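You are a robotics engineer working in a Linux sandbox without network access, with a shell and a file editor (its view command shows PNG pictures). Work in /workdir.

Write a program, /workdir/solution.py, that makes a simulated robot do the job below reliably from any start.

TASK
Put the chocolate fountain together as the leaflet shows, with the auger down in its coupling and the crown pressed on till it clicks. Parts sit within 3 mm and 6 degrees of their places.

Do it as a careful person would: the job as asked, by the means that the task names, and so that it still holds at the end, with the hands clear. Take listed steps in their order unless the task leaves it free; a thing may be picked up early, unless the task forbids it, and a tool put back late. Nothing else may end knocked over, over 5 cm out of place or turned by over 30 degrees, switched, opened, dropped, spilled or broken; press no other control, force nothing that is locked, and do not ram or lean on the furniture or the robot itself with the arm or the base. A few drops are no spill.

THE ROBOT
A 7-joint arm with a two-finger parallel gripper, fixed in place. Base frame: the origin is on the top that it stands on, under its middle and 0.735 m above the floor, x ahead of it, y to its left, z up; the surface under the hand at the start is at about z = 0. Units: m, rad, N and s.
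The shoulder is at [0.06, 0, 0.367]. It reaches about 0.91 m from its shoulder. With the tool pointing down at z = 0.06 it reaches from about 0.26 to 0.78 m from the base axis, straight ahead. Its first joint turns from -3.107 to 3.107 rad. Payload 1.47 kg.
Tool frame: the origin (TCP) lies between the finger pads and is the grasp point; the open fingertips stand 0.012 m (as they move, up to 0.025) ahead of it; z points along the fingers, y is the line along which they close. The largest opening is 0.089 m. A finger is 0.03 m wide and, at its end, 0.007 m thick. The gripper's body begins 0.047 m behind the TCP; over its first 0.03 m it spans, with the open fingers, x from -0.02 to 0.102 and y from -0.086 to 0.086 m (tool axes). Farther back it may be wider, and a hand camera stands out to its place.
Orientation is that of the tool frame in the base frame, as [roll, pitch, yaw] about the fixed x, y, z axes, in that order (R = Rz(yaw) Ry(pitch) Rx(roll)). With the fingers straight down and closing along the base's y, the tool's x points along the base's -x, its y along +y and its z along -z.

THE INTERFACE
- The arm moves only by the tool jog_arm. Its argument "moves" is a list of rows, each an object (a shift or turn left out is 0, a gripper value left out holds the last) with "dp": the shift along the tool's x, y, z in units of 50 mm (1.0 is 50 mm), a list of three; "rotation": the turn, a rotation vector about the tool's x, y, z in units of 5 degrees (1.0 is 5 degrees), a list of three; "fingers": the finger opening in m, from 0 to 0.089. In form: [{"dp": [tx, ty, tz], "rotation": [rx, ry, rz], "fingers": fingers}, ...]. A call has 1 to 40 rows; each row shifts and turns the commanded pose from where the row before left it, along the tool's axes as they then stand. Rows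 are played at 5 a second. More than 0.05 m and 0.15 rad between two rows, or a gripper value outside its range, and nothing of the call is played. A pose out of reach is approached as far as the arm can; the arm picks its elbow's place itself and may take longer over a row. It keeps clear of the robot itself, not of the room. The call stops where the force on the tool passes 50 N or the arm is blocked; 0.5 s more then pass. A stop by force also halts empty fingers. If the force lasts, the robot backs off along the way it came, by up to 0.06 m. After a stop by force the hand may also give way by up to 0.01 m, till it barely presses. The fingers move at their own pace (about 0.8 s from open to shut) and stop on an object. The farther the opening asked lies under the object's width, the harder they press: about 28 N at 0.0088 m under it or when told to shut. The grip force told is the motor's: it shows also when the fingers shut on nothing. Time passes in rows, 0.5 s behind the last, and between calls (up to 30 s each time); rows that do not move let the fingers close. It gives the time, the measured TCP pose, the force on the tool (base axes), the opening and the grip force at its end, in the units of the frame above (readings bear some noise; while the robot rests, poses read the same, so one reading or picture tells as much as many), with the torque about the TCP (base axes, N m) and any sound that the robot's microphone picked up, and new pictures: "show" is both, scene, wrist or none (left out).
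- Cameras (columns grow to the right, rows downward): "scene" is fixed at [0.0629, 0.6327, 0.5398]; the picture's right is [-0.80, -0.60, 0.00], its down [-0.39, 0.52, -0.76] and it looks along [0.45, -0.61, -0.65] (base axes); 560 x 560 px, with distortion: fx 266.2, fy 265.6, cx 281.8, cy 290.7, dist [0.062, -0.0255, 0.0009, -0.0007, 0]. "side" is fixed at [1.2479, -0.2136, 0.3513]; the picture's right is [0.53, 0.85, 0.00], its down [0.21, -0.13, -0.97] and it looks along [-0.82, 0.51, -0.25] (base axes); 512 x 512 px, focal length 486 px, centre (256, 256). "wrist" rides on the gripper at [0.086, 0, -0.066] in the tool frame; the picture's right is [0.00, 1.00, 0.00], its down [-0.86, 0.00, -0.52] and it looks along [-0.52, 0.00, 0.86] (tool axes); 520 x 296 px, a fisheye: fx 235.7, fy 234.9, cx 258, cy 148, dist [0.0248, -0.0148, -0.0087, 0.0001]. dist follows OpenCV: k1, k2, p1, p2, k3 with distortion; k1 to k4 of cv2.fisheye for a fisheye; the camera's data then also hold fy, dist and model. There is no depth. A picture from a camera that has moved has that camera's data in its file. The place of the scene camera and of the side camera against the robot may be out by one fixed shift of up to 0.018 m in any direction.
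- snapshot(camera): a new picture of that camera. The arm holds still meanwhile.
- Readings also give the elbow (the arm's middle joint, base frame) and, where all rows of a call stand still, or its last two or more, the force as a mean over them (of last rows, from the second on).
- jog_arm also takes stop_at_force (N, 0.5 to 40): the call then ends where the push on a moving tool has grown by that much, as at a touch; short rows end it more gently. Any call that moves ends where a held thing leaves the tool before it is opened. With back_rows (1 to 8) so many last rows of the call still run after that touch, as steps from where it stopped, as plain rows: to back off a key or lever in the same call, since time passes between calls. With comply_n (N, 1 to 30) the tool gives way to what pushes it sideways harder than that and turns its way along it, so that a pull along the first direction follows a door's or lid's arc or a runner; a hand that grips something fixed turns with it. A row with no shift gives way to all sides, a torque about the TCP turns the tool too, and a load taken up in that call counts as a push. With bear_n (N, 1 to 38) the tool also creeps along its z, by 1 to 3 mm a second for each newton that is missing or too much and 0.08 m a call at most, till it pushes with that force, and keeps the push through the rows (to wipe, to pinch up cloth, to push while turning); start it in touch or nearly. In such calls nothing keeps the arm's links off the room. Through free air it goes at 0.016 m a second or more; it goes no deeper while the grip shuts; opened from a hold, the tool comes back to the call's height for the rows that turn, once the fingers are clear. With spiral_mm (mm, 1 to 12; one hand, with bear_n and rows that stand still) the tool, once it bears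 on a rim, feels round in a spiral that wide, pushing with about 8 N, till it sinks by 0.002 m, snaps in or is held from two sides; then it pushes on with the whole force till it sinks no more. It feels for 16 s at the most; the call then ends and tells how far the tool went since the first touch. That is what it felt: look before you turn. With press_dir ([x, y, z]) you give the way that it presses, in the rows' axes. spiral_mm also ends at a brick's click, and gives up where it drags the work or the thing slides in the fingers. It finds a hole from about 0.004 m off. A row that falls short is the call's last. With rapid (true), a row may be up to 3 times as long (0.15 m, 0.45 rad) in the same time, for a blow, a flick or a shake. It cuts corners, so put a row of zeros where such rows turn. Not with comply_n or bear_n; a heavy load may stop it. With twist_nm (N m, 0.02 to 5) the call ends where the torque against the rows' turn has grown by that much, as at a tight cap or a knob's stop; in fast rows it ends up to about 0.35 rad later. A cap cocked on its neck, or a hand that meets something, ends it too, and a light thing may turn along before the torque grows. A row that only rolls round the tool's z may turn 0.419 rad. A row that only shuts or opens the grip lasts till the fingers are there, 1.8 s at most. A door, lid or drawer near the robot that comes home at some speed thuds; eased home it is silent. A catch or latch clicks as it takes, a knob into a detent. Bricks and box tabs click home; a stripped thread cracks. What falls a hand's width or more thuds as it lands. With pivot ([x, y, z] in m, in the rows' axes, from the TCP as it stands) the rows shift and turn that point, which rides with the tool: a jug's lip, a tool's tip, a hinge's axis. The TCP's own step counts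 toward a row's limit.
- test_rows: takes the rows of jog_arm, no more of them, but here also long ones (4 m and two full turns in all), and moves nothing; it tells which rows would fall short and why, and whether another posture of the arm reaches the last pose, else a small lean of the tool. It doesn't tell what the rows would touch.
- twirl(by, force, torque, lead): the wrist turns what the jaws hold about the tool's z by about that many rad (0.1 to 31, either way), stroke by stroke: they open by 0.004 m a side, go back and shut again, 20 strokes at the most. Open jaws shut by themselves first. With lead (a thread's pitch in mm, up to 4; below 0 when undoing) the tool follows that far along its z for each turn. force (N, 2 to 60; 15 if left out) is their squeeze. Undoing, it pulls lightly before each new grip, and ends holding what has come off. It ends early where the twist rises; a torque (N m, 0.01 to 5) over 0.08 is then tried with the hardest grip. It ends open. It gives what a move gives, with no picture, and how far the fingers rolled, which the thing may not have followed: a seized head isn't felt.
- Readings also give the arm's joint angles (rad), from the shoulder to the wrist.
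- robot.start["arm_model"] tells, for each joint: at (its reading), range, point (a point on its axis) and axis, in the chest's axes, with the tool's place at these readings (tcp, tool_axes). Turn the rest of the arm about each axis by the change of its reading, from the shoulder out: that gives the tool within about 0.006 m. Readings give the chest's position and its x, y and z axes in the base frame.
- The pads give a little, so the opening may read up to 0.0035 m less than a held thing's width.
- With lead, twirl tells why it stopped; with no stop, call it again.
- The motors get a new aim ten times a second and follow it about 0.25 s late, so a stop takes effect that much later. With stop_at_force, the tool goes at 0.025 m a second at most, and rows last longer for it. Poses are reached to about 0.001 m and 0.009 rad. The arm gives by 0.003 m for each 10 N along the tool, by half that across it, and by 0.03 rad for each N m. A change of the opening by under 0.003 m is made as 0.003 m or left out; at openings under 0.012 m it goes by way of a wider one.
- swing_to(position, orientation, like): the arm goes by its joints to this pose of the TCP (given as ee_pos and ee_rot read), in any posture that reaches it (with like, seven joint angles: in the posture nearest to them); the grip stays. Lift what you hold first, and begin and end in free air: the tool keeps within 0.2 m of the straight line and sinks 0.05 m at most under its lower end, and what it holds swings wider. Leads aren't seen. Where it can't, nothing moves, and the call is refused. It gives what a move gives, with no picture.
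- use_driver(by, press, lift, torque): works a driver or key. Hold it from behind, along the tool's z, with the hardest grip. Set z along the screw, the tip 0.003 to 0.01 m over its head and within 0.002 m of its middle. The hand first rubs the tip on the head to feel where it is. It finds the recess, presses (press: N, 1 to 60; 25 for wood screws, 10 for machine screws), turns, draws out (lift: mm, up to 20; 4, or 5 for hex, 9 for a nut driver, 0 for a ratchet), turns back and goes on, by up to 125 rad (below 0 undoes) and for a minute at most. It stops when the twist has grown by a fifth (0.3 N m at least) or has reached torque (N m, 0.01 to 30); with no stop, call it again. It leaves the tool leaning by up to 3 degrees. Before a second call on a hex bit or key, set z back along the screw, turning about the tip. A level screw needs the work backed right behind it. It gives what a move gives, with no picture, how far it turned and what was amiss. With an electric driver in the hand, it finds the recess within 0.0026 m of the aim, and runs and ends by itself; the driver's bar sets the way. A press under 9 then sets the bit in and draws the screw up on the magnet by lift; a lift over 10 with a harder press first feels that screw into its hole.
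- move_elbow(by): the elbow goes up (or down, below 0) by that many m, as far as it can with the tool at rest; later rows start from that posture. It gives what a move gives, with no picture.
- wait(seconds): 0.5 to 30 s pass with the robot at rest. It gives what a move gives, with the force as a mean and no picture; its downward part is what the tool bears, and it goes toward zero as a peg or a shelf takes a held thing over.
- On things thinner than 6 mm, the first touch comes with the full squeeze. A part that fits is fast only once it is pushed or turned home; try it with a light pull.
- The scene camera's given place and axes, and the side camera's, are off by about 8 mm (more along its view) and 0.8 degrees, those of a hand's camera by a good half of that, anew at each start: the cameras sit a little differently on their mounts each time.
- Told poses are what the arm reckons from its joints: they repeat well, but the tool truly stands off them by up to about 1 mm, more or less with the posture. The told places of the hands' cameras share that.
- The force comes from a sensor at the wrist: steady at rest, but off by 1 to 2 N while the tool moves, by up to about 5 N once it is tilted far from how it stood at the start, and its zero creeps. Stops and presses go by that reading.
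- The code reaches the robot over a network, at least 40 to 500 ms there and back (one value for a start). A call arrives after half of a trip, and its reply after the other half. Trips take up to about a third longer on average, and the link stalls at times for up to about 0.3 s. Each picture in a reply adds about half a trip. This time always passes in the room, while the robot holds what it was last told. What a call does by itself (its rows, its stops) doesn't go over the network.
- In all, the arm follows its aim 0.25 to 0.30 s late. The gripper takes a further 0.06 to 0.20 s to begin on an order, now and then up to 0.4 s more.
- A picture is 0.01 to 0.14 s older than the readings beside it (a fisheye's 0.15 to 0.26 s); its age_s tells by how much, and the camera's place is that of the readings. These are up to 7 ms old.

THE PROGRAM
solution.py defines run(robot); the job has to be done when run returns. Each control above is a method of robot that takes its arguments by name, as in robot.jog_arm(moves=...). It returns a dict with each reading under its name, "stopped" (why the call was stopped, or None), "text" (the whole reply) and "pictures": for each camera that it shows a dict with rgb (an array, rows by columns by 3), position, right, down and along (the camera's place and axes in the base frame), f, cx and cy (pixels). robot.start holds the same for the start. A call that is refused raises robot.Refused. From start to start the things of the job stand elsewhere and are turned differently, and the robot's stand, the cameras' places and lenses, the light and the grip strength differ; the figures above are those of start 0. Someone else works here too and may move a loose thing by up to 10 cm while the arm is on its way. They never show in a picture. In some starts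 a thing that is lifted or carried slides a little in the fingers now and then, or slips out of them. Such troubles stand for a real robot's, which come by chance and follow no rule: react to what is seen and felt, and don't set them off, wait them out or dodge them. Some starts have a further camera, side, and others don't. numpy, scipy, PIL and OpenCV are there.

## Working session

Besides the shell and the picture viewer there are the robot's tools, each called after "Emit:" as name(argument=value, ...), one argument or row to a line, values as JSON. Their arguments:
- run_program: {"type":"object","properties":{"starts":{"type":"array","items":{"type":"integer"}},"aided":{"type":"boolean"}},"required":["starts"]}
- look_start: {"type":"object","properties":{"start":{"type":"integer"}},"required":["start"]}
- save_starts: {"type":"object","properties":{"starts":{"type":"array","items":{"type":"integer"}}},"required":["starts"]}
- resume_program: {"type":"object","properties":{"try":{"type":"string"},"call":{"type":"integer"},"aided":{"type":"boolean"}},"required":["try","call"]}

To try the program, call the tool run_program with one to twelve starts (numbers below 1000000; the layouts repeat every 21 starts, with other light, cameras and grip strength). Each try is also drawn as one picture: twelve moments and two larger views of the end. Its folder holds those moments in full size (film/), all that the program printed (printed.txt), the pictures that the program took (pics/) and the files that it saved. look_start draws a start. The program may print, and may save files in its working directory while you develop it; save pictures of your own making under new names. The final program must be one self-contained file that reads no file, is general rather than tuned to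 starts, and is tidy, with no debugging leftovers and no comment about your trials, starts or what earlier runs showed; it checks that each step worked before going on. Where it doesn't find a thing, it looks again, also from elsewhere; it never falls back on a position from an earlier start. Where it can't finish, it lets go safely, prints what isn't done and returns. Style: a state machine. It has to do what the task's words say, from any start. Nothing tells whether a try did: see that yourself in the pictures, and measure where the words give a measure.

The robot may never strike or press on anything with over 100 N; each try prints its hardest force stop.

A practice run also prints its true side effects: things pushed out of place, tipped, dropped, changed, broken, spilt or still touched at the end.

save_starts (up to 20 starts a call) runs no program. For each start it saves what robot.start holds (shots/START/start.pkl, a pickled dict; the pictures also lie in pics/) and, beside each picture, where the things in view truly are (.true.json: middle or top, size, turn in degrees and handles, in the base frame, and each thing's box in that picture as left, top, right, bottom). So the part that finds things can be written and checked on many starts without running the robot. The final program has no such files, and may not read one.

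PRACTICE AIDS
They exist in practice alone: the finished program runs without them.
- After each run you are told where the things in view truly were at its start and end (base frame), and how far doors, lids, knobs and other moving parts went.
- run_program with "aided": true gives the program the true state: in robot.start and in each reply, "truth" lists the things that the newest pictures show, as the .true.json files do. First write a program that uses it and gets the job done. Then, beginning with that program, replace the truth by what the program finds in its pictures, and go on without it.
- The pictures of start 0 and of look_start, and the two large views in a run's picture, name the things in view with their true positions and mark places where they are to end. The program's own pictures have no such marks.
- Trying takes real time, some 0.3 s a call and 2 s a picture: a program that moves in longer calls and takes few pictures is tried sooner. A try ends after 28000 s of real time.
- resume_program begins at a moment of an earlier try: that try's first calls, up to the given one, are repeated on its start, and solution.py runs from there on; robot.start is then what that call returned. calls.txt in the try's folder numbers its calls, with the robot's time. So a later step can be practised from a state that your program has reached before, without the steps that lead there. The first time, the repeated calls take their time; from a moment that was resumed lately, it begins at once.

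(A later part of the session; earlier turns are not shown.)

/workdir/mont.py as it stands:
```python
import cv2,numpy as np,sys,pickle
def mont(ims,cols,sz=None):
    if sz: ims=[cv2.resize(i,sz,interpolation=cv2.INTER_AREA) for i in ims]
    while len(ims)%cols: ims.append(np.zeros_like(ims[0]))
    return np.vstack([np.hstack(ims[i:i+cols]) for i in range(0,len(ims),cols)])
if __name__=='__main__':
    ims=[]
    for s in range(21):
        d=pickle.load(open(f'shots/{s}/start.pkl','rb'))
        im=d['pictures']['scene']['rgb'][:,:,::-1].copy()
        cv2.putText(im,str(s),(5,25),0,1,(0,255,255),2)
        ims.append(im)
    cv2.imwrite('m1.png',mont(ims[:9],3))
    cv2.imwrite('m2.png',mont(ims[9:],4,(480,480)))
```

View /workdir/m1.png

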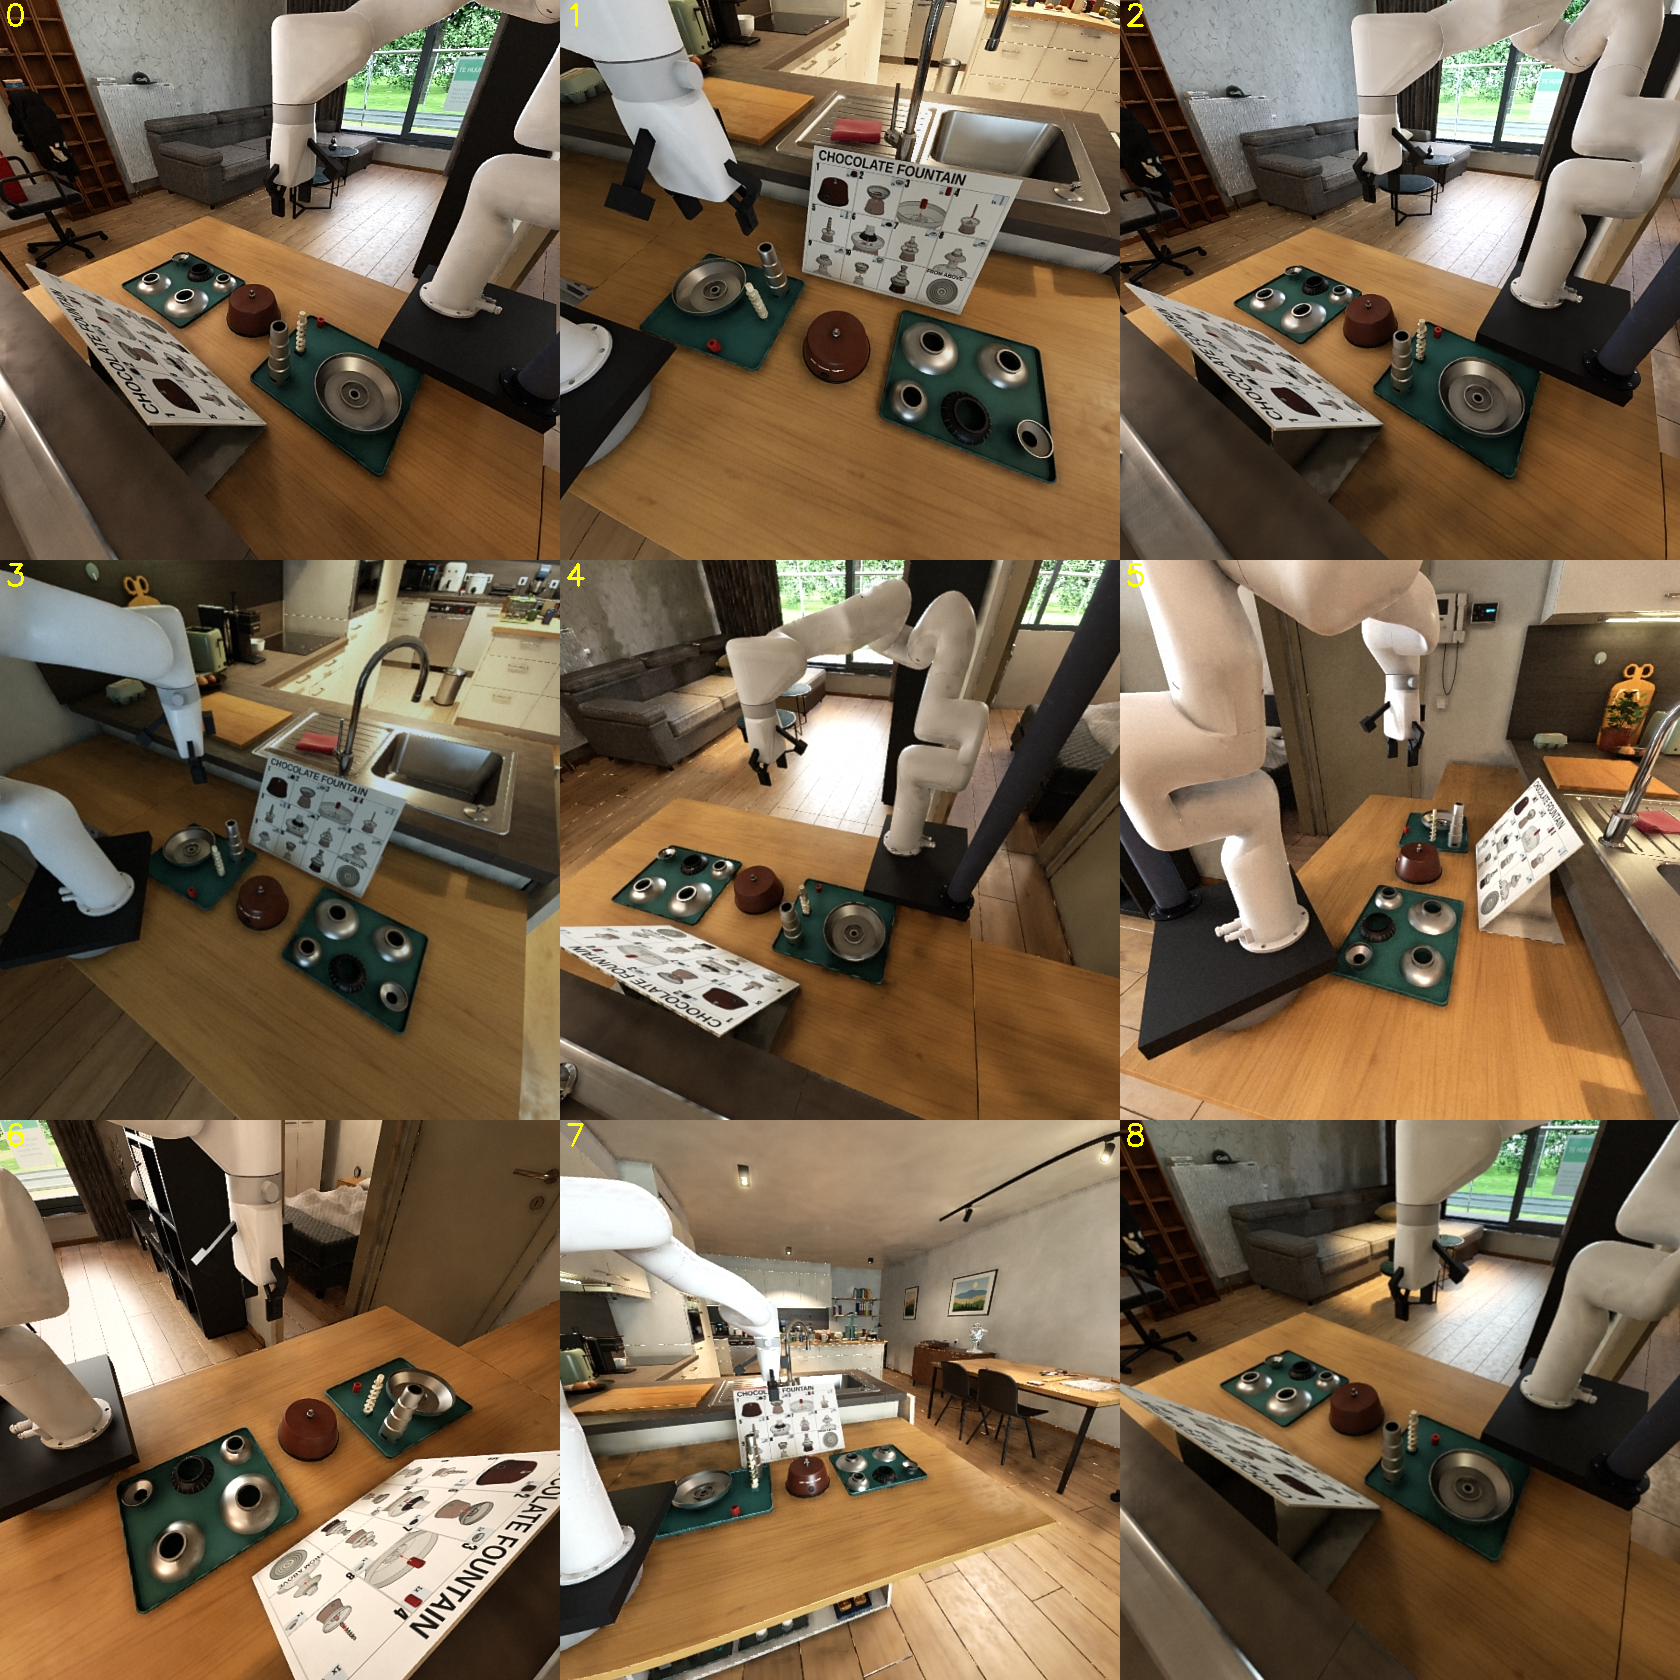

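View /workdir/m2.png

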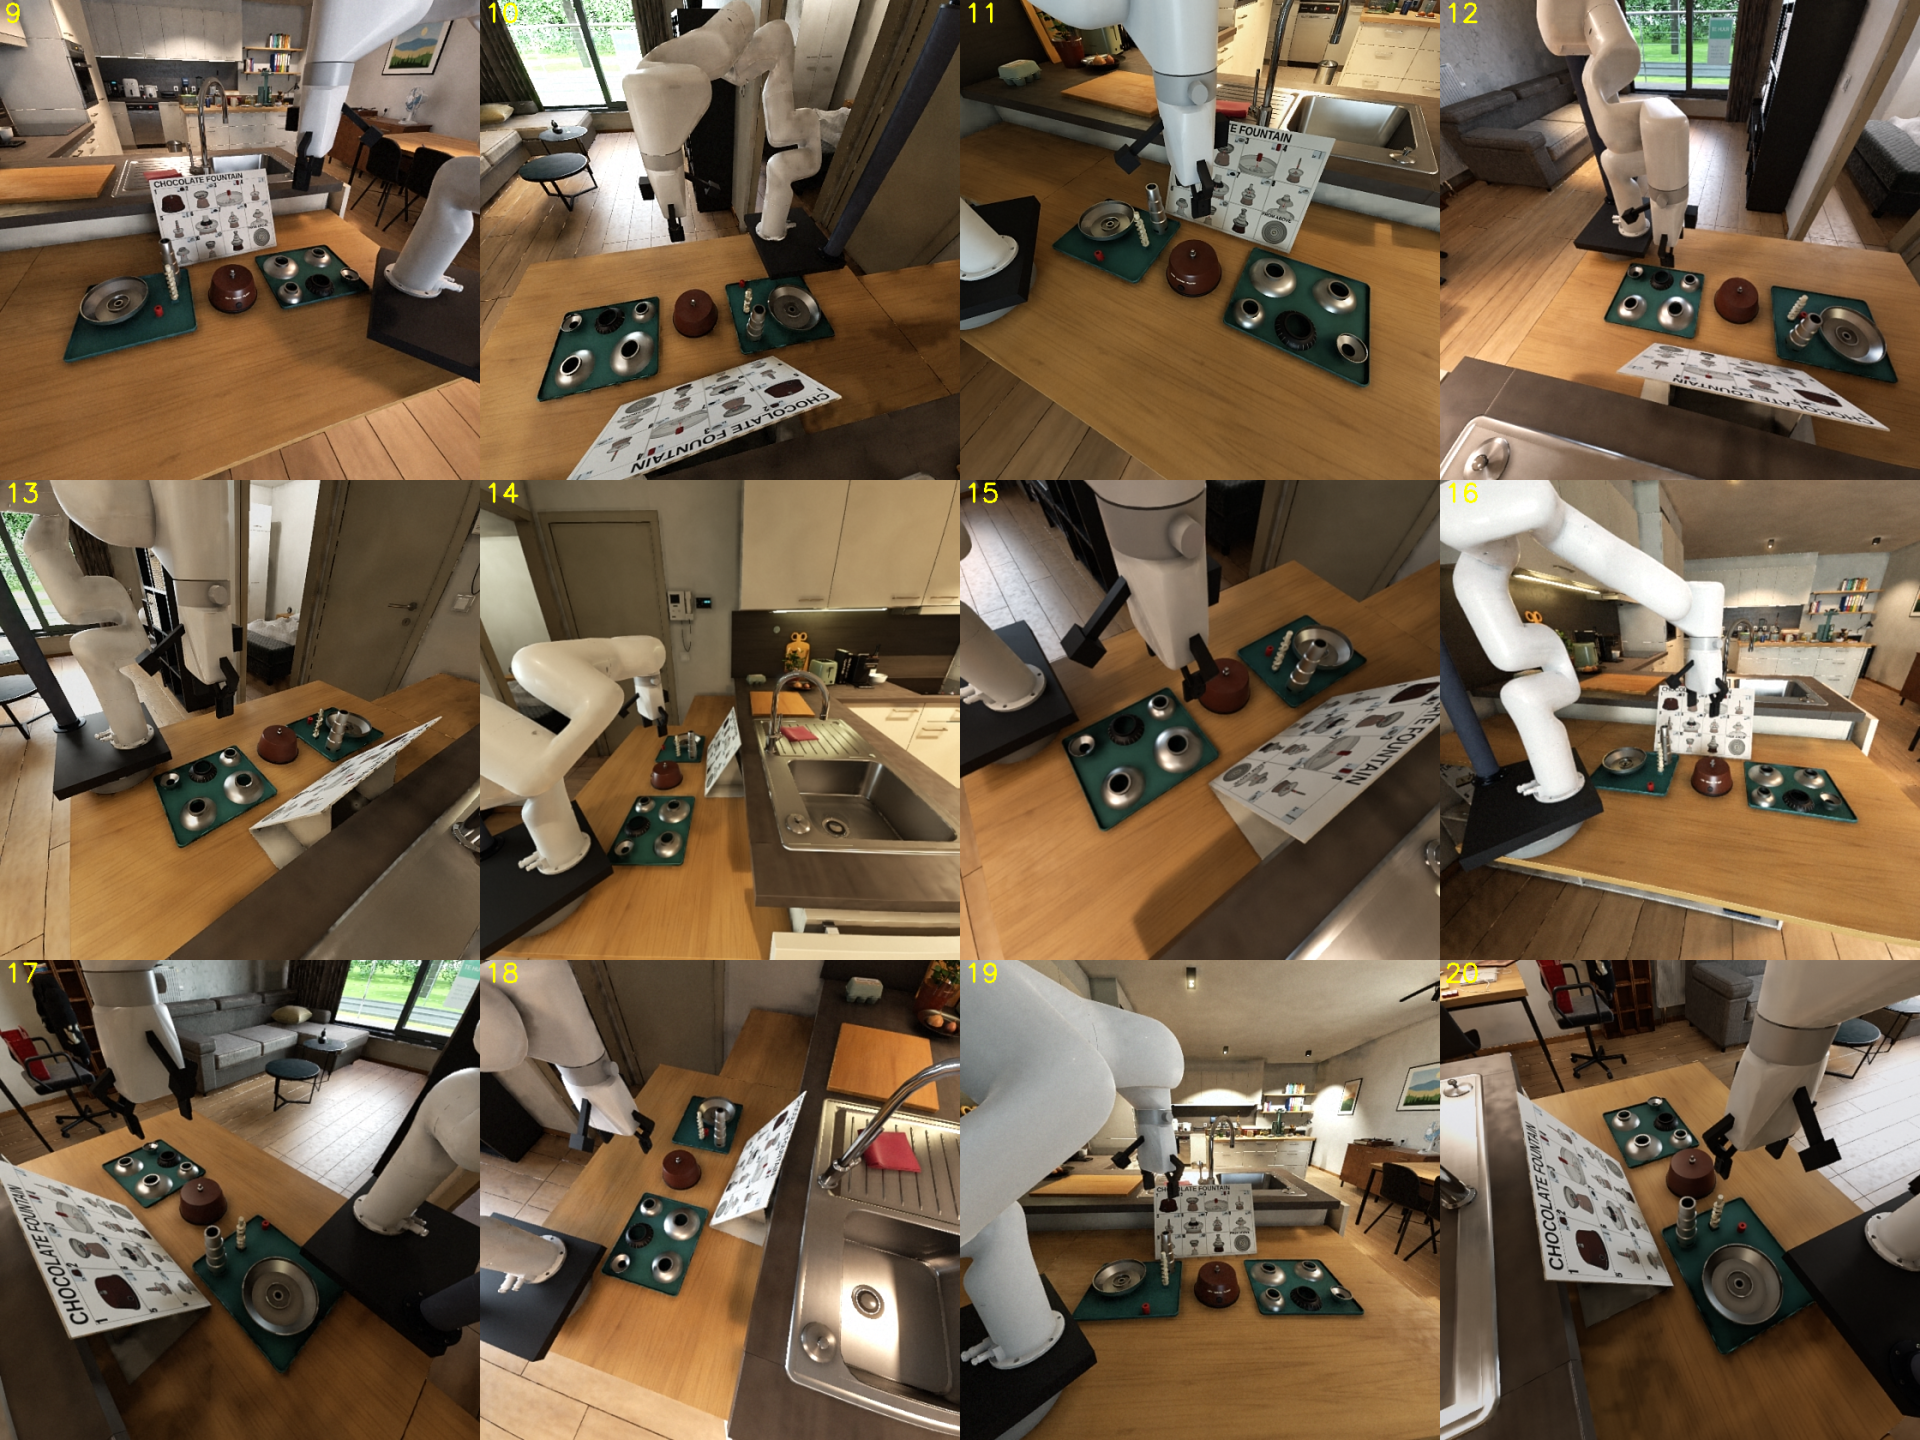

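Emit:
look_start(
  start=1,
)

```text
t: 0.0
ee_pos: [0.2946, -0.2145, 0.2859]
ee_rot: [-3.142, 0.0, -3.14]
force: [0.0, 0.0, 0.0]
wrist_torque: [0.0, 0.0, 0.0]
finger_gap: 0.0887
grasp_force: 0.1
joint angles: [-0.831, -0.482, 0.086, 2.618, 0.045, 1.004, 2.361]
elbow: [0.0031, 0.069, 0.6511]
chest position: [0.0001, 0.0001, 0.367]
chest axes: [[1.0, 0.0004, 0.0], [-0.0004, 1.0, 0.0], [0.0, 0.0, 1.0]]
pictures: runs/003_start1/pics/000_scene.png, runs/003_start1/pics/000_wrist.png, runs/003_start1/pics/000_side.png
```

```bash
cd /workdir; mkdir -p dev; cat > dev/lib0.py <<'E'
import numpy as np, cv2, pickle, os
from scipy.spatial.transform import Rotation as Rot
np.set_printoptions(precision=4,suppress=True,linewidth=200)
def rpy2R(r): return Rot.from_euler('xyz',r).as_matrix()
def R2rpy(R): return Rot.from_matrix(R).as_euler('xyz')
def Rz(a): return Rot.from_rotvec([0,0,a]).as_matrix()
def rv(v): return Rot.from_rotvec(v).as_matrix()
CAMP=np.array([0.086,0,-0.066]); CAMR=np.array([[0,1,0],[-0.856,0,-0.517],[-0.517,0,0.856]]).T
def down(yaw,pitch=0.0):
    # yaw: heading away from camera side
    return Rz(yaw)@np.diag([-1.,1,-1])@rv([0,pitch,0])
class A:
    def __init__(s,robot):
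        s.r=robot; s.upd(robot.start); s.n=0; s.truth={}
        s.tr(robot.start)
    def tr(s,o):
        t=o.get('truth')
        if t:
            if isinstance(t,dict): t=t.get('things',t)
            for x in t:
                if isinstance(x,dict): s.truth[x['name']]=x
    def upd(s,o):
        s.o=o; s.p=np.array(o['ee_pos']); s.R=rpy2R(o['ee_rot']); s.f=np.array(o['force'])
    def rows(s,p,R,step=0.045,rs=0.13,fingers=None,p0=None,R0=None):
        p0=s.p if p0 is None else p0; R0=s.R if R0 is None else R0
        w=Rot.from_matrix(R0.T@R).as_rotvec(); d=np.array(p)-p0
        n=max(1,int(np.ceil(max(np.linalg.norm(d)/step,np.linalg.norm(w)/rs))))
        out=[]
        for i in range(n):
            Ri=R0@rv(w*i/n)
            row={'dp':(Ri.T@d/n/0.05).tolist(),'rotation':(np.degrees(w)/n/5).tolist()}
            if fingers is not None: row['fingers']=fingers
            out.append(row)
        return out
    def jog(s,rows,tag='',**k):
        k.setdefault('show','none')
        for i in range(0,len(rows),40):
            o=s.r.jog_arm(moves=rows[i:i+40],**k); s.upd(o); s.tr(o)
            if o['stopped']: break
        print(tag,'t',o['t'],'p',s.p,'rpy',o['ee_rot'],'F',s.f,'T',o['wrist_torque'],'gap',o['finger_gap'],o['grasp_force'],'stop',o['stopped'],{k:v for k,v in o.items() if 'sound' in k or 'heard' in k})
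        return o
    def go(s,p,R=None,step=0.045,rs=0.13,fingers=None,tag='go',**k):
        return s.jog(s.rows(p,s.R if R is None else R,step,rs,fingers),tag,**k)
    def grip(s,w,n=1):
        return s.jog([{'fingers':w}]*n,'grip')
    def snap(s,name,cam='wrist'):
        o=s.r.snapshot(camera=cam); s.tr(o)
        pic=o['pictures'][cam]
        pickle.dump(dict(pic=pic,p=s.p,R=s.R,truth=dict(s.truth),o={k:v for k,v in o.items() if k!='pictures'}),open(name+'.pkl','wb'))
        cv2.imwrite(name+'.png',pic['rgb'][:,:,::-1])
        return pic
def cam_pose(target,yaw,elev,dist):
    # tool pose that puts the camera 'dist' from target, looking along heading yaw, 'elev' below the horizon
    al=np.array([np.cos(yaw)*np.cos(elev),np.sin(yaw)*np.cos(elev),-np.sin(elev)])
    rt=np.array([-np.sin(yaw),np.cos(yaw),0]); dn=np.cross(al,rt)
    Rc=np.c_[rt,dn,al]; R=Rc@CAMR.T
    return np.array(target)-al*dist-R@CAMP,R
E
cat > dev/e1.py <<'E'
def run(robot):
    print(os.getcwd(), os.path.exists('/workdir/dev'), type(robot.start['truth']))
    a=A(robot)
    L=np.array([0.536,-0.452,0.133]); yaw=np.radians(1)
    el=np.radians(32)
    a.go([0.3,-0.3,0.4])
    p,R=cam_pose(L+[0,0,0.01],yaw,el,0.30)
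    print(p,R2rpy(R))
    print(robot.test_rows(moves=a.rows(p,R))['text'])
    a.go(p,R); a.snap('leaf_all'); print(a.o['text'])
    a.snap('sc','scene')
    u=np.array([-np.sin(yaw),np.cos(yaw),0]); v=np.array([np.sin(el),0,np.cos(el)])
    for j,vv in enumerate([0.06,-0.03,-0.09]):
        for i,uu in enumerate([0.14,0.045,-0.045,-0.14][::1 if j%2==0 else -1]):
            p,R=cam_pose(L+uu*u+vv*v+[0,0,0],yaw,el+(0.2 if j==2 else 0),0.185)
            a.go(p,R,stop_at_force=8); a.snap(f'leaf_{j}_{i}')
E
cat dev/lib0.py dev/e1.py > solution.py
```

```text
(no output)
```

Emit:
run_program(
  starts=[1],
  aided=true,
)

```text
start 1: the program ran to its end; ended at 62 s after 29 calls; force stops 0; side effects: none; picture: runs/004_start1/film.png
truly, at the start (base frame, m): chocolate fountain base middle [0.26, -0.41, 0.05], turned -90.0 degrees; fountain basin middle [0.301, -0.069, 0.023], turned -90.0 degrees; drive coupling middle [0.175, -0.16, 0.017], turned -90.0 degrees; auger middle [0.276, -0.221, 0.071], turned -90.0 degrees; fountain tower middle [0.356, -0.221, 0.084], turned -90.0 degrees; lump sieve middle [0.217, -0.686, 0.017], turned -90.0 degrees; large tier middle [0.334, -0.604, 0.019], turned -90.0 degrees; medium tier middle [0.345, -0.754, 0.019], turned -90.0 degrees; small tier middle [0.209, -0.58, 0.019], turned -90.0 degrees; fountain crown middle [0.216, -0.788, 0.019], turned -90.0 degrees; basin tray middle [0.281, -0.121, 0.008], turned -90.0 degrees; chocolate fountain leaflet middle [0.536, -0.452, 0.133], turned -89.0 degrees
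truly, at the end (base frame, m): chocolate fountain base middle [0.26, -0.41, 0.05], turned -90.0 degrees; fountain basin middle [0.301, -0.069, 0.023], turned -90.0 degrees; drive coupling middle [0.175, -0.16, 0.017], turned -90.0 degrees; auger middle [0.276, -0.221, 0.071], turned -90.0 degrees; fountain tower middle [0.356, -0.221, 0.084], turned -90.0 degrees; lump sieve middle [0.217, -0.686, 0.017], turned -90.0 degrees; large tier middle [0.334, -0.604, 0.019], turned -90.0 degrees; medium tier middle [0.345, -0.754, 0.019], turned -90.0 degrees; small tier middle [0.209, -0.58, 0.019], turned -90.0 degrees; fountain crown middle [0.216, -0.788, 0.019], turned -90.0 degrees; chocolate fountain leaflet middle [0.536, -0.452, 0.133], turned -89.0 degrees; tier tray middle [0.285, -0.679, 0.006], turned -90.0 degrees; plug middle [0.746, -0.82, 0.191], turned 90.0 degrees; kitchen tap lever middle [0.775, -0.377, 0.247], turned to -0.0 degrees (shut 0.0, open 40.0)
truly, parts that move: kitchen tap lever turns from 0 (shut) to 40 (open) degrees: -0 at the start, -0 to -0 on the way, -0 at the end; kitchen tap spout turns from 0 (shut) to 60 (open) degrees: 0 at the start, 0 to 0 on the way, 0 at the end
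/workdir/runs/004_start1 True <class 'list'>
go t 1.4 p [ 0.2991 -0.3002  0.3997] rpy [3.14, 0.0, 3.141] F [-0.3  0.1  0.1] T [-0.01, -0.03, 0.01] gap 0.0887 0.1 stop None {}
[ 0.3882 -0.4546  0.282 ] [-3.1416  0.469  -3.1241]
every row is in reach
go t 3.9 p [ 0.389  -0.4538  0.2837] rpy [-3.138, 0.471, -3.124] F [-0.1 -0.1  0.2] T [0.0, -0.03, -0.03] gap 0.0887 0.0 stop None {}
t: 3.9
ee_pos: [0.389, -0.4538, 0.2837]
ee_rot: [-3.138, 0.471, -3.124]
force: [-0.1, -0.1, 0.2]
wrist_torque: [0.0, -0.03, -0.03]
finger_gap: 0.0887
grasp_force: 0.0
joint angles: [-0.93, 0.213, -0.145, 1.997, 0.635, 0.805, 1.637]
elbow: [0.1211, -0.095, 0.6421]
joints allow a turn about the tool's z of: [1.396, -4.712]
chest position: [0.0001, 0.0001, 0.367]
chest axes: [[1.0, 0.0, 0.0], [0.0, 1.0, 0.0], [0.0, 0.0, 1.0]]
go t 13.2 p [ 0.5146 -0.3136  0.2611] rpy [-3.14, 0.469, -3.123] F [-0.3 -0.1  0. ] T [0.0, -0.06, -0.03] gap 0.0887 0.1 stop None {}
go t 17.9 p [ 0.5165 -0.4076  0.2613] rpy [-3.14, 0.469, -3.123] F [-0.4  0.  -0.2] T [0.0, -0.09, -0.03] gap 0.0887 0.1 stop None {}
go t 22.4 p [ 0.5185 -0.4984  0.2614] rpy [3.134, 0.468, -3.128] F [ 0.  -0.2  0. ] T [0.03, -0.02, -0.02] gap 0.0887 0.0 stop None {}
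go t 27.1 p [ 0.5199 -0.5926  0.2625] rpy [-3.142, 0.468, -3.122] F [-0.1  0.  -0.1] T [0.0, -0.03, -0.02] gap 0.0887 0.2 stop None {}
go t 31.5 p [ 0.4728 -0.5932  0.1853] rpy [-3.142, 0.469, -3.122] F [-0.2 -0.3  0.1] T [0.03, -0.04, 0.0] gap 0.0887 0.1 stop None {}
go t 36.0 p [ 0.47   -0.498   0.1856] rpy [-3.142, 0.469, -3.122] F [-0.1  0.   0. ] T [0.0, -0.04, -0.03] gap 0.0887 0.0 stop None {}
go t 40.4 p [ 0.4701 -0.4074  0.1854] rpy [-3.14, 0.469, -3.131] F [-0.1  0.1 -0.2] T [-0.01, -0.06, -0.03] gap 0.0887 0.0 stop None {}
go t 44.9 p [ 0.4667 -0.3133  0.1848] rpy [-3.14, 0.469, -3.123] F [-0.2 -0.1 -0.3] T [0.01, -0.07, -0.02] gap 0.0887 0.2 stop None {}
go t 47.6 p [ 0.4522 -0.3124  0.1433] rpy [-3.14, 0.267, -3.122] F [-0.2 -0.1 -0.1] T [0.02, -0.05, -0.01] gap 0.0887 0.0 stop None {}
go t 52.4 p [ 0.4534 -0.4077  0.1432] rpy [-3.14, 0.267, -3.122] F [-0.4  0.3  0.1] T [-0.03, -0.08, -0.02] gap 0.0887 0.0 stop None {}
go t 56.7 p [ 0.4547 -0.498   0.1427] rpy [3.14, 0.274, -3.122] F [-0.1  0.1  0. ] T [-0.01, -0.03, -0.02] gap 0.0887 0.0 stop None {}
go t 61.4 p [ 0.457  -0.5924  0.143 ] rpy [3.14, 0.27, -3.127] F [ 0.1  0.  -0.3] T [-0.02, -0.01, 0.0] gap 0.0887 0.1 stop None {}
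```

```bash
cd /workdir; ls runs/004_start1; cat runs/004_start1/calls.txt | head -5; python3 -c "
from mont import *
d='runs/004_start1/'
ims=[]
for j in range(3):
    o=[cv2.imread(d+f'leaf_{j}_{i}.png')[:,110:410] for i in range(4)]
    if j%2==0:o=o[::-1]
    ims+=o
ims=[cv2.resize(i,None,fx=1.6,fy=1.6,interpolation=cv2.INTER_CUBIC) for i in ims]
cv2.imwrite('m1.png',mont(ims,4))
cv2.imwrite('m2.png',cv2.resize(cv2.imread(d+'leaf_all.png'),None,fx=3,fy=3,interpolation=cv2.INTER_CUBIC))
"
```

```text
calls.txt
film
film.png
leaf_0_0.pkl
leaf_0_0.png
leaf_0_1.pkl
leaf_0_1.png
leaf_0_2.pkl
leaf_0_2.png
leaf_0_3.pkl
leaf_0_3.png
leaf_1_0.pkl
leaf_1_0.png
leaf_1_1.pkl
leaf_1_1.png
leaf_1_2.pkl
leaf_1_2.png
leaf_1_3.pkl
leaf_1_3.png
leaf_2_0.pkl
leaf_2_0.png
leaf_2_1.pkl
leaf_2_1.png
leaf_2_2.pkl
leaf_2_2.png
leaf_2_3.pkl
leaf_2_3.png
leaf_all.pkl
leaf_all.png
pics
printed.txt
sc.pkl
sc.png
solution.py
1 1.4 s jog_arm
2 1.5 s test_rows
3 3.9 s jog_arm
4 4.0 s snapshot
5 4.1 s snapshot
```

View /workdir/m2.png

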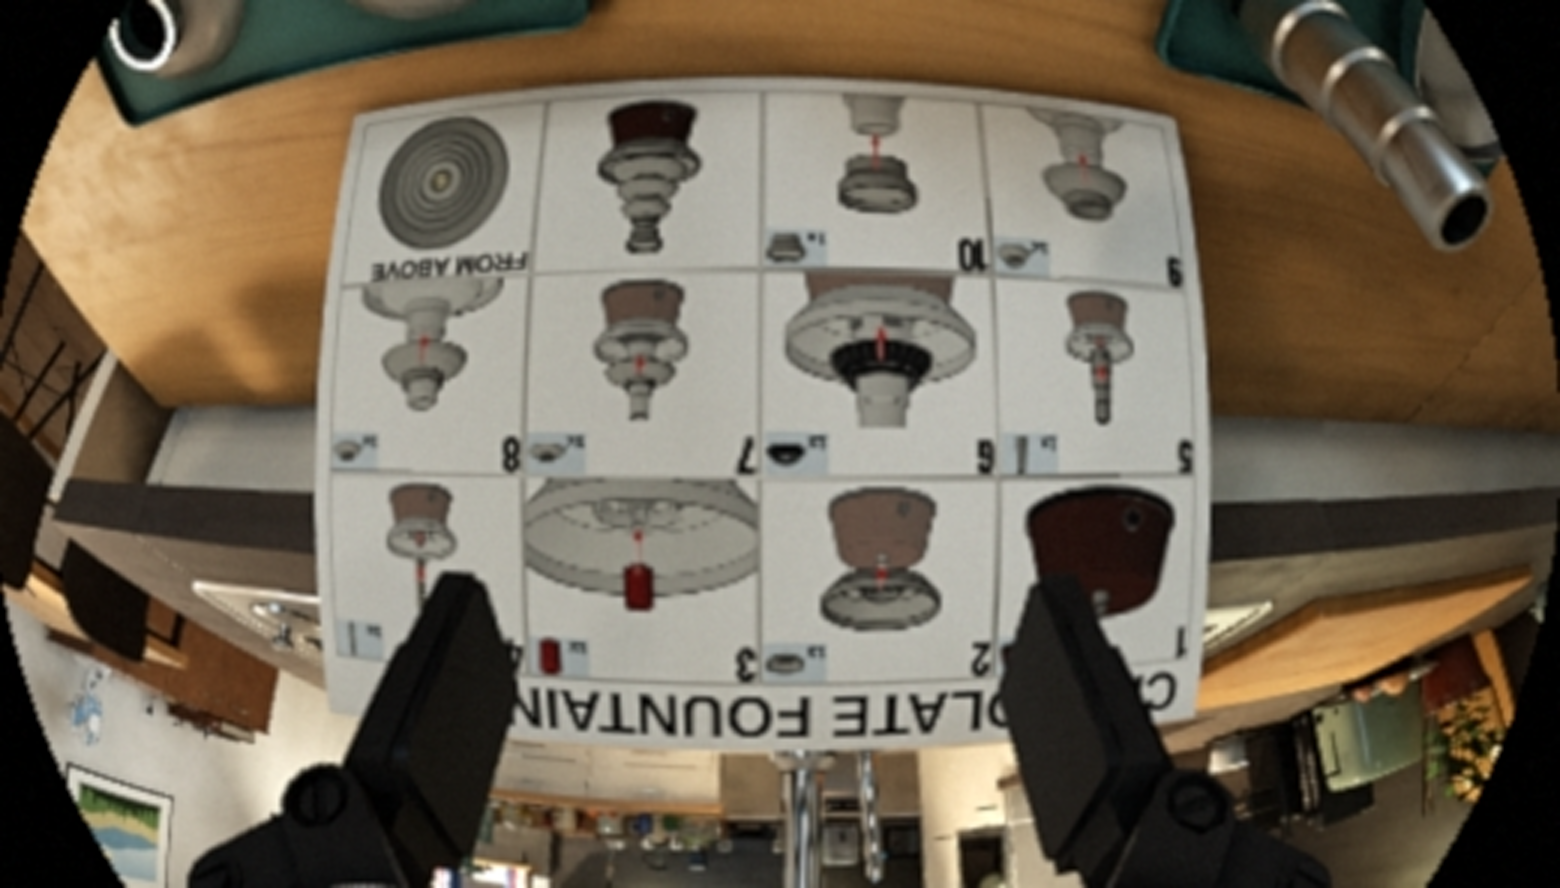

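View /workdir/m1.png

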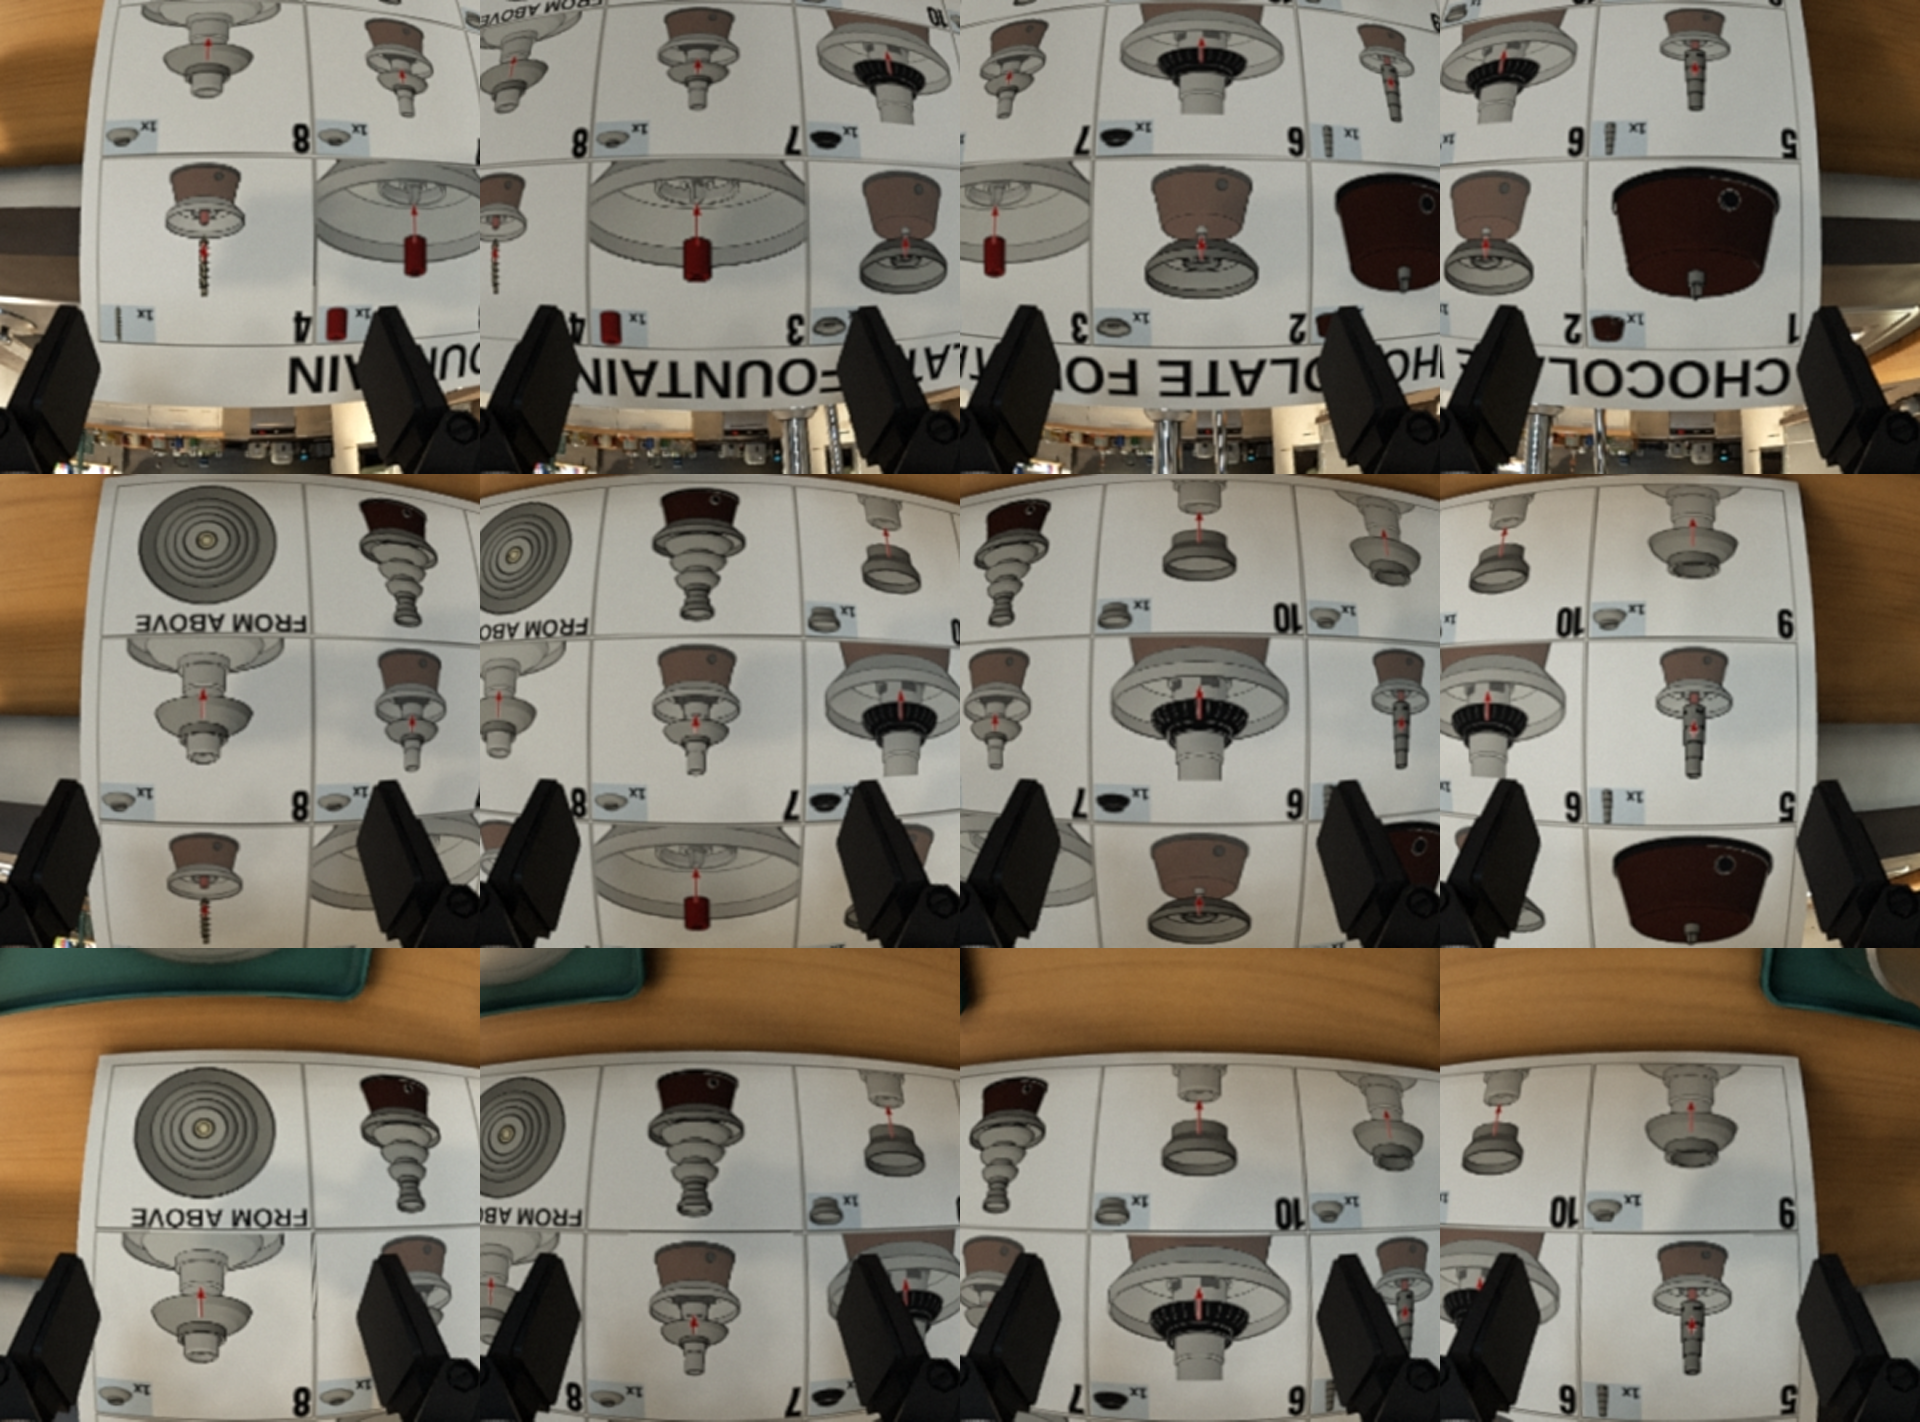

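```bash
cd /workdir; cat > dev/e2.py <<'E'
def run(robot):
    a=A(robot)
    P=dict(base=[0.26,-0.41,0.085],basin=[0.301,-0.069,0.02],coup=[0.175,-0.16,0.02],auger=[0.276,-0.221,0.12],tower=[0.356,-0.221,0.15],sieve=[0.217,-0.686,0.02],large=[0.334,-0.604,0.02],small=[0.209,-0.58,0.02],crown=[0.216,-0.788,0.02])
    def view(name,t,yaw,el,d,up=0.26):
        p,R=cam_pose(t,np.radians(yaw),np.radians(el),d)
        q=a.p.copy(); q[2]=max(up,q[2]); a.go(q)
        q=p.copy(); q[2]=max(up,p[2]); 
        a.go(q,R); a.go(p,R,tag=name); a.snap(name)
    view('base_t',P['base'],-90,85,0.16)
    view('base_s',P['base'],-90,45,0.15)
    view('base_s2',P['base'],0,15,0.17)
    view('tower_t',P['tower'],0,88,0.15)
    view('auger_t',P['auger'],0,88,0.15)
    view('tower_s',[0.356,-0.221,0.09],-10,30,0.24)
    view('basin_t',P['basin'],-60,85,0.17)
    view('basin_s',P['basin'],-50,50,0.17)
    view('coup_t',P['coup'],-90,85,0.13)
    view('coup_s',P['coup'],-90,55,0.13)
    view('small_t',P['small'],-70,85,0.16)
    view('sieve_t',P['sieve'],-70,85,0.16)
    view('sieve_s',P['sieve'],-70,45,0.16)
    view('crown_t',P['crown'],-70,75,0.15)
    view('crown_s',P['crown'],-50,45,0.15)
    view('large_s',P['large'],-50,45,0.17)
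E
cat dev/lib0.py dev/e2.py > solution.py
```

```text
(no output)
```

Emit:
run_program(
  starts=[1],
  aided=true,
)

```text
start 1: the program ran to its end; ended at 76 s after 64 calls; force stops 0; side effects: none; picture: runs/005_start1/film.png
truly, at the start (base frame, m): chocolate fountain base middle [0.26, -0.41, 0.05], turned -90.0 degrees; fountain basin middle [0.301, -0.069, 0.023], turned -90.0 degrees; drive coupling middle [0.175, -0.16, 0.017], turned -90.0 degrees; auger middle [0.276, -0.221, 0.071], turned -90.0 degrees; fountain tower middle [0.356, -0.221, 0.084], turned -90.0 degrees; lump sieve middle [0.217, -0.686, 0.017], turned -90.0 degrees; large tier middle [0.334, -0.604, 0.019], turned -90.0 degrees; medium tier middle [0.345, -0.754, 0.019], turned -90.0 degrees; small tier middle [0.209, -0.58, 0.019], turned -90.0 degrees; fountain crown middle [0.216, -0.788, 0.019], turned -90.0 degrees; basin tray middle [0.281, -0.121, 0.008], turned -90.0 degrees; chocolate fountain leaflet middle [0.536, -0.452, 0.133], turned -89.0 degrees
truly, at the end (base frame, m): chocolate fountain base middle [0.26, -0.41, 0.05], turned -90.0 degrees; fountain basin middle [0.301, -0.069, 0.023], turned -90.0 degrees; drive coupling middle [0.175, -0.16, 0.017], turned -90.0 degrees; auger middle [0.276, -0.221, 0.071], turned -90.0 degrees; fountain tower middle [0.356, -0.221, 0.084], turned -90.0 degrees; lump sieve middle [0.217, -0.686, 0.017], turned -90.0 degrees; large tier middle [0.334, -0.604, 0.019], turned -90.0 degrees; medium tier middle [0.345, -0.754, 0.019], turned -90.0 degrees; small tier middle [0.209, -0.58, 0.019], turned -90.0 degrees; fountain crown middle [0.216, -0.788, 0.019], turned -90.0 degrees;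 tier tray middle [0.285, -0.679, 0.006], turned -90.0 degrees; chocolate fountain leaflet middle [0.536, -0.452, 0.133], turned -89.0 degrees
truly, parts that move: kitchen tap lever turns from 0 (shut) to 40 (open) degrees: -0 at the start, -0 to -0 on the way, -0 at the end
] F [ 0.   0.  -0.3] T [0.01, -0.01, 0.01] gap 0.0887 0.0 stop None {}
go t 49.6 p [ 0.1748 -0.1761  0.2604] rpy [3.14, 0.068, 1.569] F [-0.1 -0.2  0. ] T [0.03, -0.02, 0.0] gap 0.0887 0.1 stop None {}
go t 52.6 p [ 0.2179 -0.5785  0.2578] rpy [-3.135, -0.421, 1.892] F [-0.4 -0.2 -0.2] T [0.04, -0.06, 0.01] gap 0.0887 0.0 stop None {}
small_t t 54.3 p [ 0.2185 -0.5877  0.2029] rpy [-3.134, -0.427, 1.901] F [-0.1 -0.1  0.2] T [-0.01, -0.01, 0.04] gap 0.0887 0.0 stop None {}
go t 55.7 p [ 0.2177 -0.585   0.2317] rpy [-3.136, -0.419, 1.899] F [-0.3  0.  -0.1] T [0.0, -0.03, 0.03] gap 0.0887 0.0 stop None {}
go t 56.6 p [ 0.2167 -0.5854  0.2316] rpy [-3.134, -0.419, 1.899] F [-0.2  0.   0.1] T [0.01, -0.02, 0.05] gap 0.0887 0.0 stop None {}
sieve_t t 57.4 p [ 0.2168 -0.5861  0.2304] rpy [-3.134, -0.418, 1.899] F [-0.2 -0.1  0. ] T [0.02, -0.02, 0.02] gap 0.0887 0.1 stop None {}
go t 58.6 p [ 0.2163 -0.585   0.242 ] rpy [-3.136, -0.414, 1.899] F [-0.2 -0.3 -0.4] T [0.04, -0.03, 0.03] gap 0.0887 0.0 stop None {}
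go t 60.5 p [ 0.2125 -0.6735  0.2596] rpy [3.138, 0.243, 1.92] F [-0.1  0.1  0.1] T [-0.01, -0.01, 0.0] gap 0.0887 0.0 stop None {}
sieve_s t 62.7 p [ 0.2117 -0.673   0.0902] rpy [-3.137, 0.241, 1.921] F [-0.4 -0.2 -0.2] T [0.04, -0.05, 0.01] gap 0.0887 0.1 stop None {}
go t 65.1 p [ 0.211  -0.6722  0.2593] rpy [-3.137, 0.241, 1.921] F [-0.5  0.4 -0.1] T [-0.06, -0.07, 0.01] gap 0.0887 0.0 stop None {}
go t 66.3 p [ 0.2149 -0.714   0.2589] rpy [-3.14, 0.084, 1.92] F [-0.3  0.  -0.1] T [0.0, -0.06, 0.02] gap 0.0887 0.0 stop None {}
crown_t t 67.2 p [ 0.2147 -0.7144  0.2579] rpy [-3.14, 0.085, 1.92] F [-0.3 -0.1  0. ] T [0.01, -0.05, 0.01] gap 0.0887 0.1 stop None {}
go t 68.2 p [ 0.215  -0.7143  0.2596] rpy [-3.14, 0.085, 1.922] F [-0.2  0.1 -0.1] T [0.0, -0.03, 0.0] gap 0.0887 0.1 stop None {}
go t 69.2 p [ 0.215  -0.715   0.2591] rpy [-3.14, 0.087, 1.929] F [-0.4 -0.1  0. ] T [0.03, -0.07, 0.02] gap 0.0887 0.0 stop None {}
crown_s t 70.8 p [ 0.2138 -0.7403  0.1892] rpy [3.14, 0.15, 2.061] F [-0.3 -0.4  0.2] T [0.07, -0.06, 0.03] gap 0.0887 0.1 stop None {}
go t 72.0 p [ 0.213  -0.7382  0.2246] rpy [3.14, 0.155, 2.061] F [-0.4 -0.6  0.2] T [0.09, -0.05, 0.01] gap 0.0887 0.0 stop None {}
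go t 74.0 p [ 0.3211 -0.587   0.2596] rpy [3.138, 0.241, 2.269] F [-0.1 -0.1  0. ] T [0.02, -0.03, 0.01] gap 0.0887 0.1 stop None {}
large_s t 76.3 p [ 0.3196 -0.5888  0.0981] rpy [3.14, 0.243, 2.269] F [-0.3  0.1 -0.1] T [-0.02, -0.05, -0.01] gap 0.0887 0.0 stop None {}
```

```bash
cd /workdir; grep -v '^go' runs/005_start1/printed.txt | cut -c1-100; python3 -c "
from mont import *
d='runs/005_start1/'
def L(n):
    i=cv2.imread(d+n+'.png')[::-1,::-1][20:276,130:390]; i=cv2.resize(i,None,fx=2.2,fy=2.2,interpolation=cv2.INTER_CUBIC); cv2.putText(i,n,(5,25),0,.8,(0,255,255),2); return i
cv2.imwrite('m1.png',mont([L(n) for n in 'base_t base_s base_s2 tower_t auger_t tower_s basin_t basin_s coup_t'.split()],3))
cv2.imwrite('m2.png',mont([L(n) for n in 'coup_s small_t sieve_s crown_s large_s crown_t'.split()],3))
"
```

```text
base_t t 5.3 p [ 0.2595 -0.4445  0.1475] rpy [3.141, -0.454, 1.567] F [-0.6 -0.1 -0.1] T [0.01, -0.0
base_s t 9.7 p [ 0.2607 -0.4034  0.1465] rpy [-3.14, 0.241, 1.573] F [-0.2  0.4  0. ] T [-0.02, -0.0
base_s2 t 15.5 p [ 0.2044 -0.4092  0.1408] rpy [3.136, 0.771, 3.138] F [0.2 0.6 0.1] T [-0.06, 0.01,
tower_t t 20.5 p [ 0.3941 -0.2208  0.2001] rpy [3.133, -0.508, -3.131] F [ 0.1 -0.3 -0.1] T [0.06, 0
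auger_t t 23.9 p [ 0.3139 -0.2212  0.1702] rpy [-3.14, -0.513, 3.136] F [-0.4  0.   0.3] T [0.02, -0
tower_s t 28.7 p [ 0.256  -0.2032  0.203 ] rpy [3.14, 0.501, 2.969] F [-0.2  0.1 -0.1] T [-0.01, -0.
basin_t t 34.0 p [ 0.3186 -0.0981  0.0909] rpy [3.14, -0.457, 2.089] F [-0.6 -0.4  0. ] T [0.05, -0.
basin_s t 38.6 p [ 0.2909 -0.0583  0.0986] rpy [-3.138, 0.152, 2.27] F [-0.4  0.2 -0.1] T [-0.02, -0
coup_t t 44.0 p [ 0.173  -0.1968  0.0521] rpy [-3.135, -0.461, 1.569] F [-0.5 -0.4  0.1] T [0.03, -0
coup_s t 48.5 p [ 0.1756 -0.1764  0.1778] rpy [3.142, 0.065, 1.569] F [ 0.   0.  -0.3] T [0.01, -0.0
small_t t 54.3 p [ 0.2185 -0.5877  0.2029] rpy [-3.134, -0.427, 1.901] F [-0.1 -0.1  0.2] T [-0.01, 
sieve_t t 57.4 p [ 0.2168 -0.5861  0.2304] rpy [-3.134, -0.418, 1.899] F [-0.2 -0.1  0. ] T [0.02, -
sieve_s t 62.7 p [ 0.2117 -0.673   0.0902] rpy [-3.137, 0.241, 1.921] F [-0.4 -0.2 -0.2] T [0.04, -0
crown_t t 67.2 p [ 0.2147 -0.7144  0.2579] rpy [-3.14, 0.085, 1.92] F [-0.3 -0.1  0. ] T [0.01, -0.0
crown_s t 70.8 p [ 0.2138 -0.7403  0.1892] rpy [3.14, 0.15, 2.061] F [-0.3 -0.4  0.2] T [0.07, -0.06
large_s t 76.3 p [ 0.3196 -0.5888  0.0981] rpy [3.14, 0.243, 2.269] F [-0.3  0.1 -0.1] T [-0.02, -0.
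```

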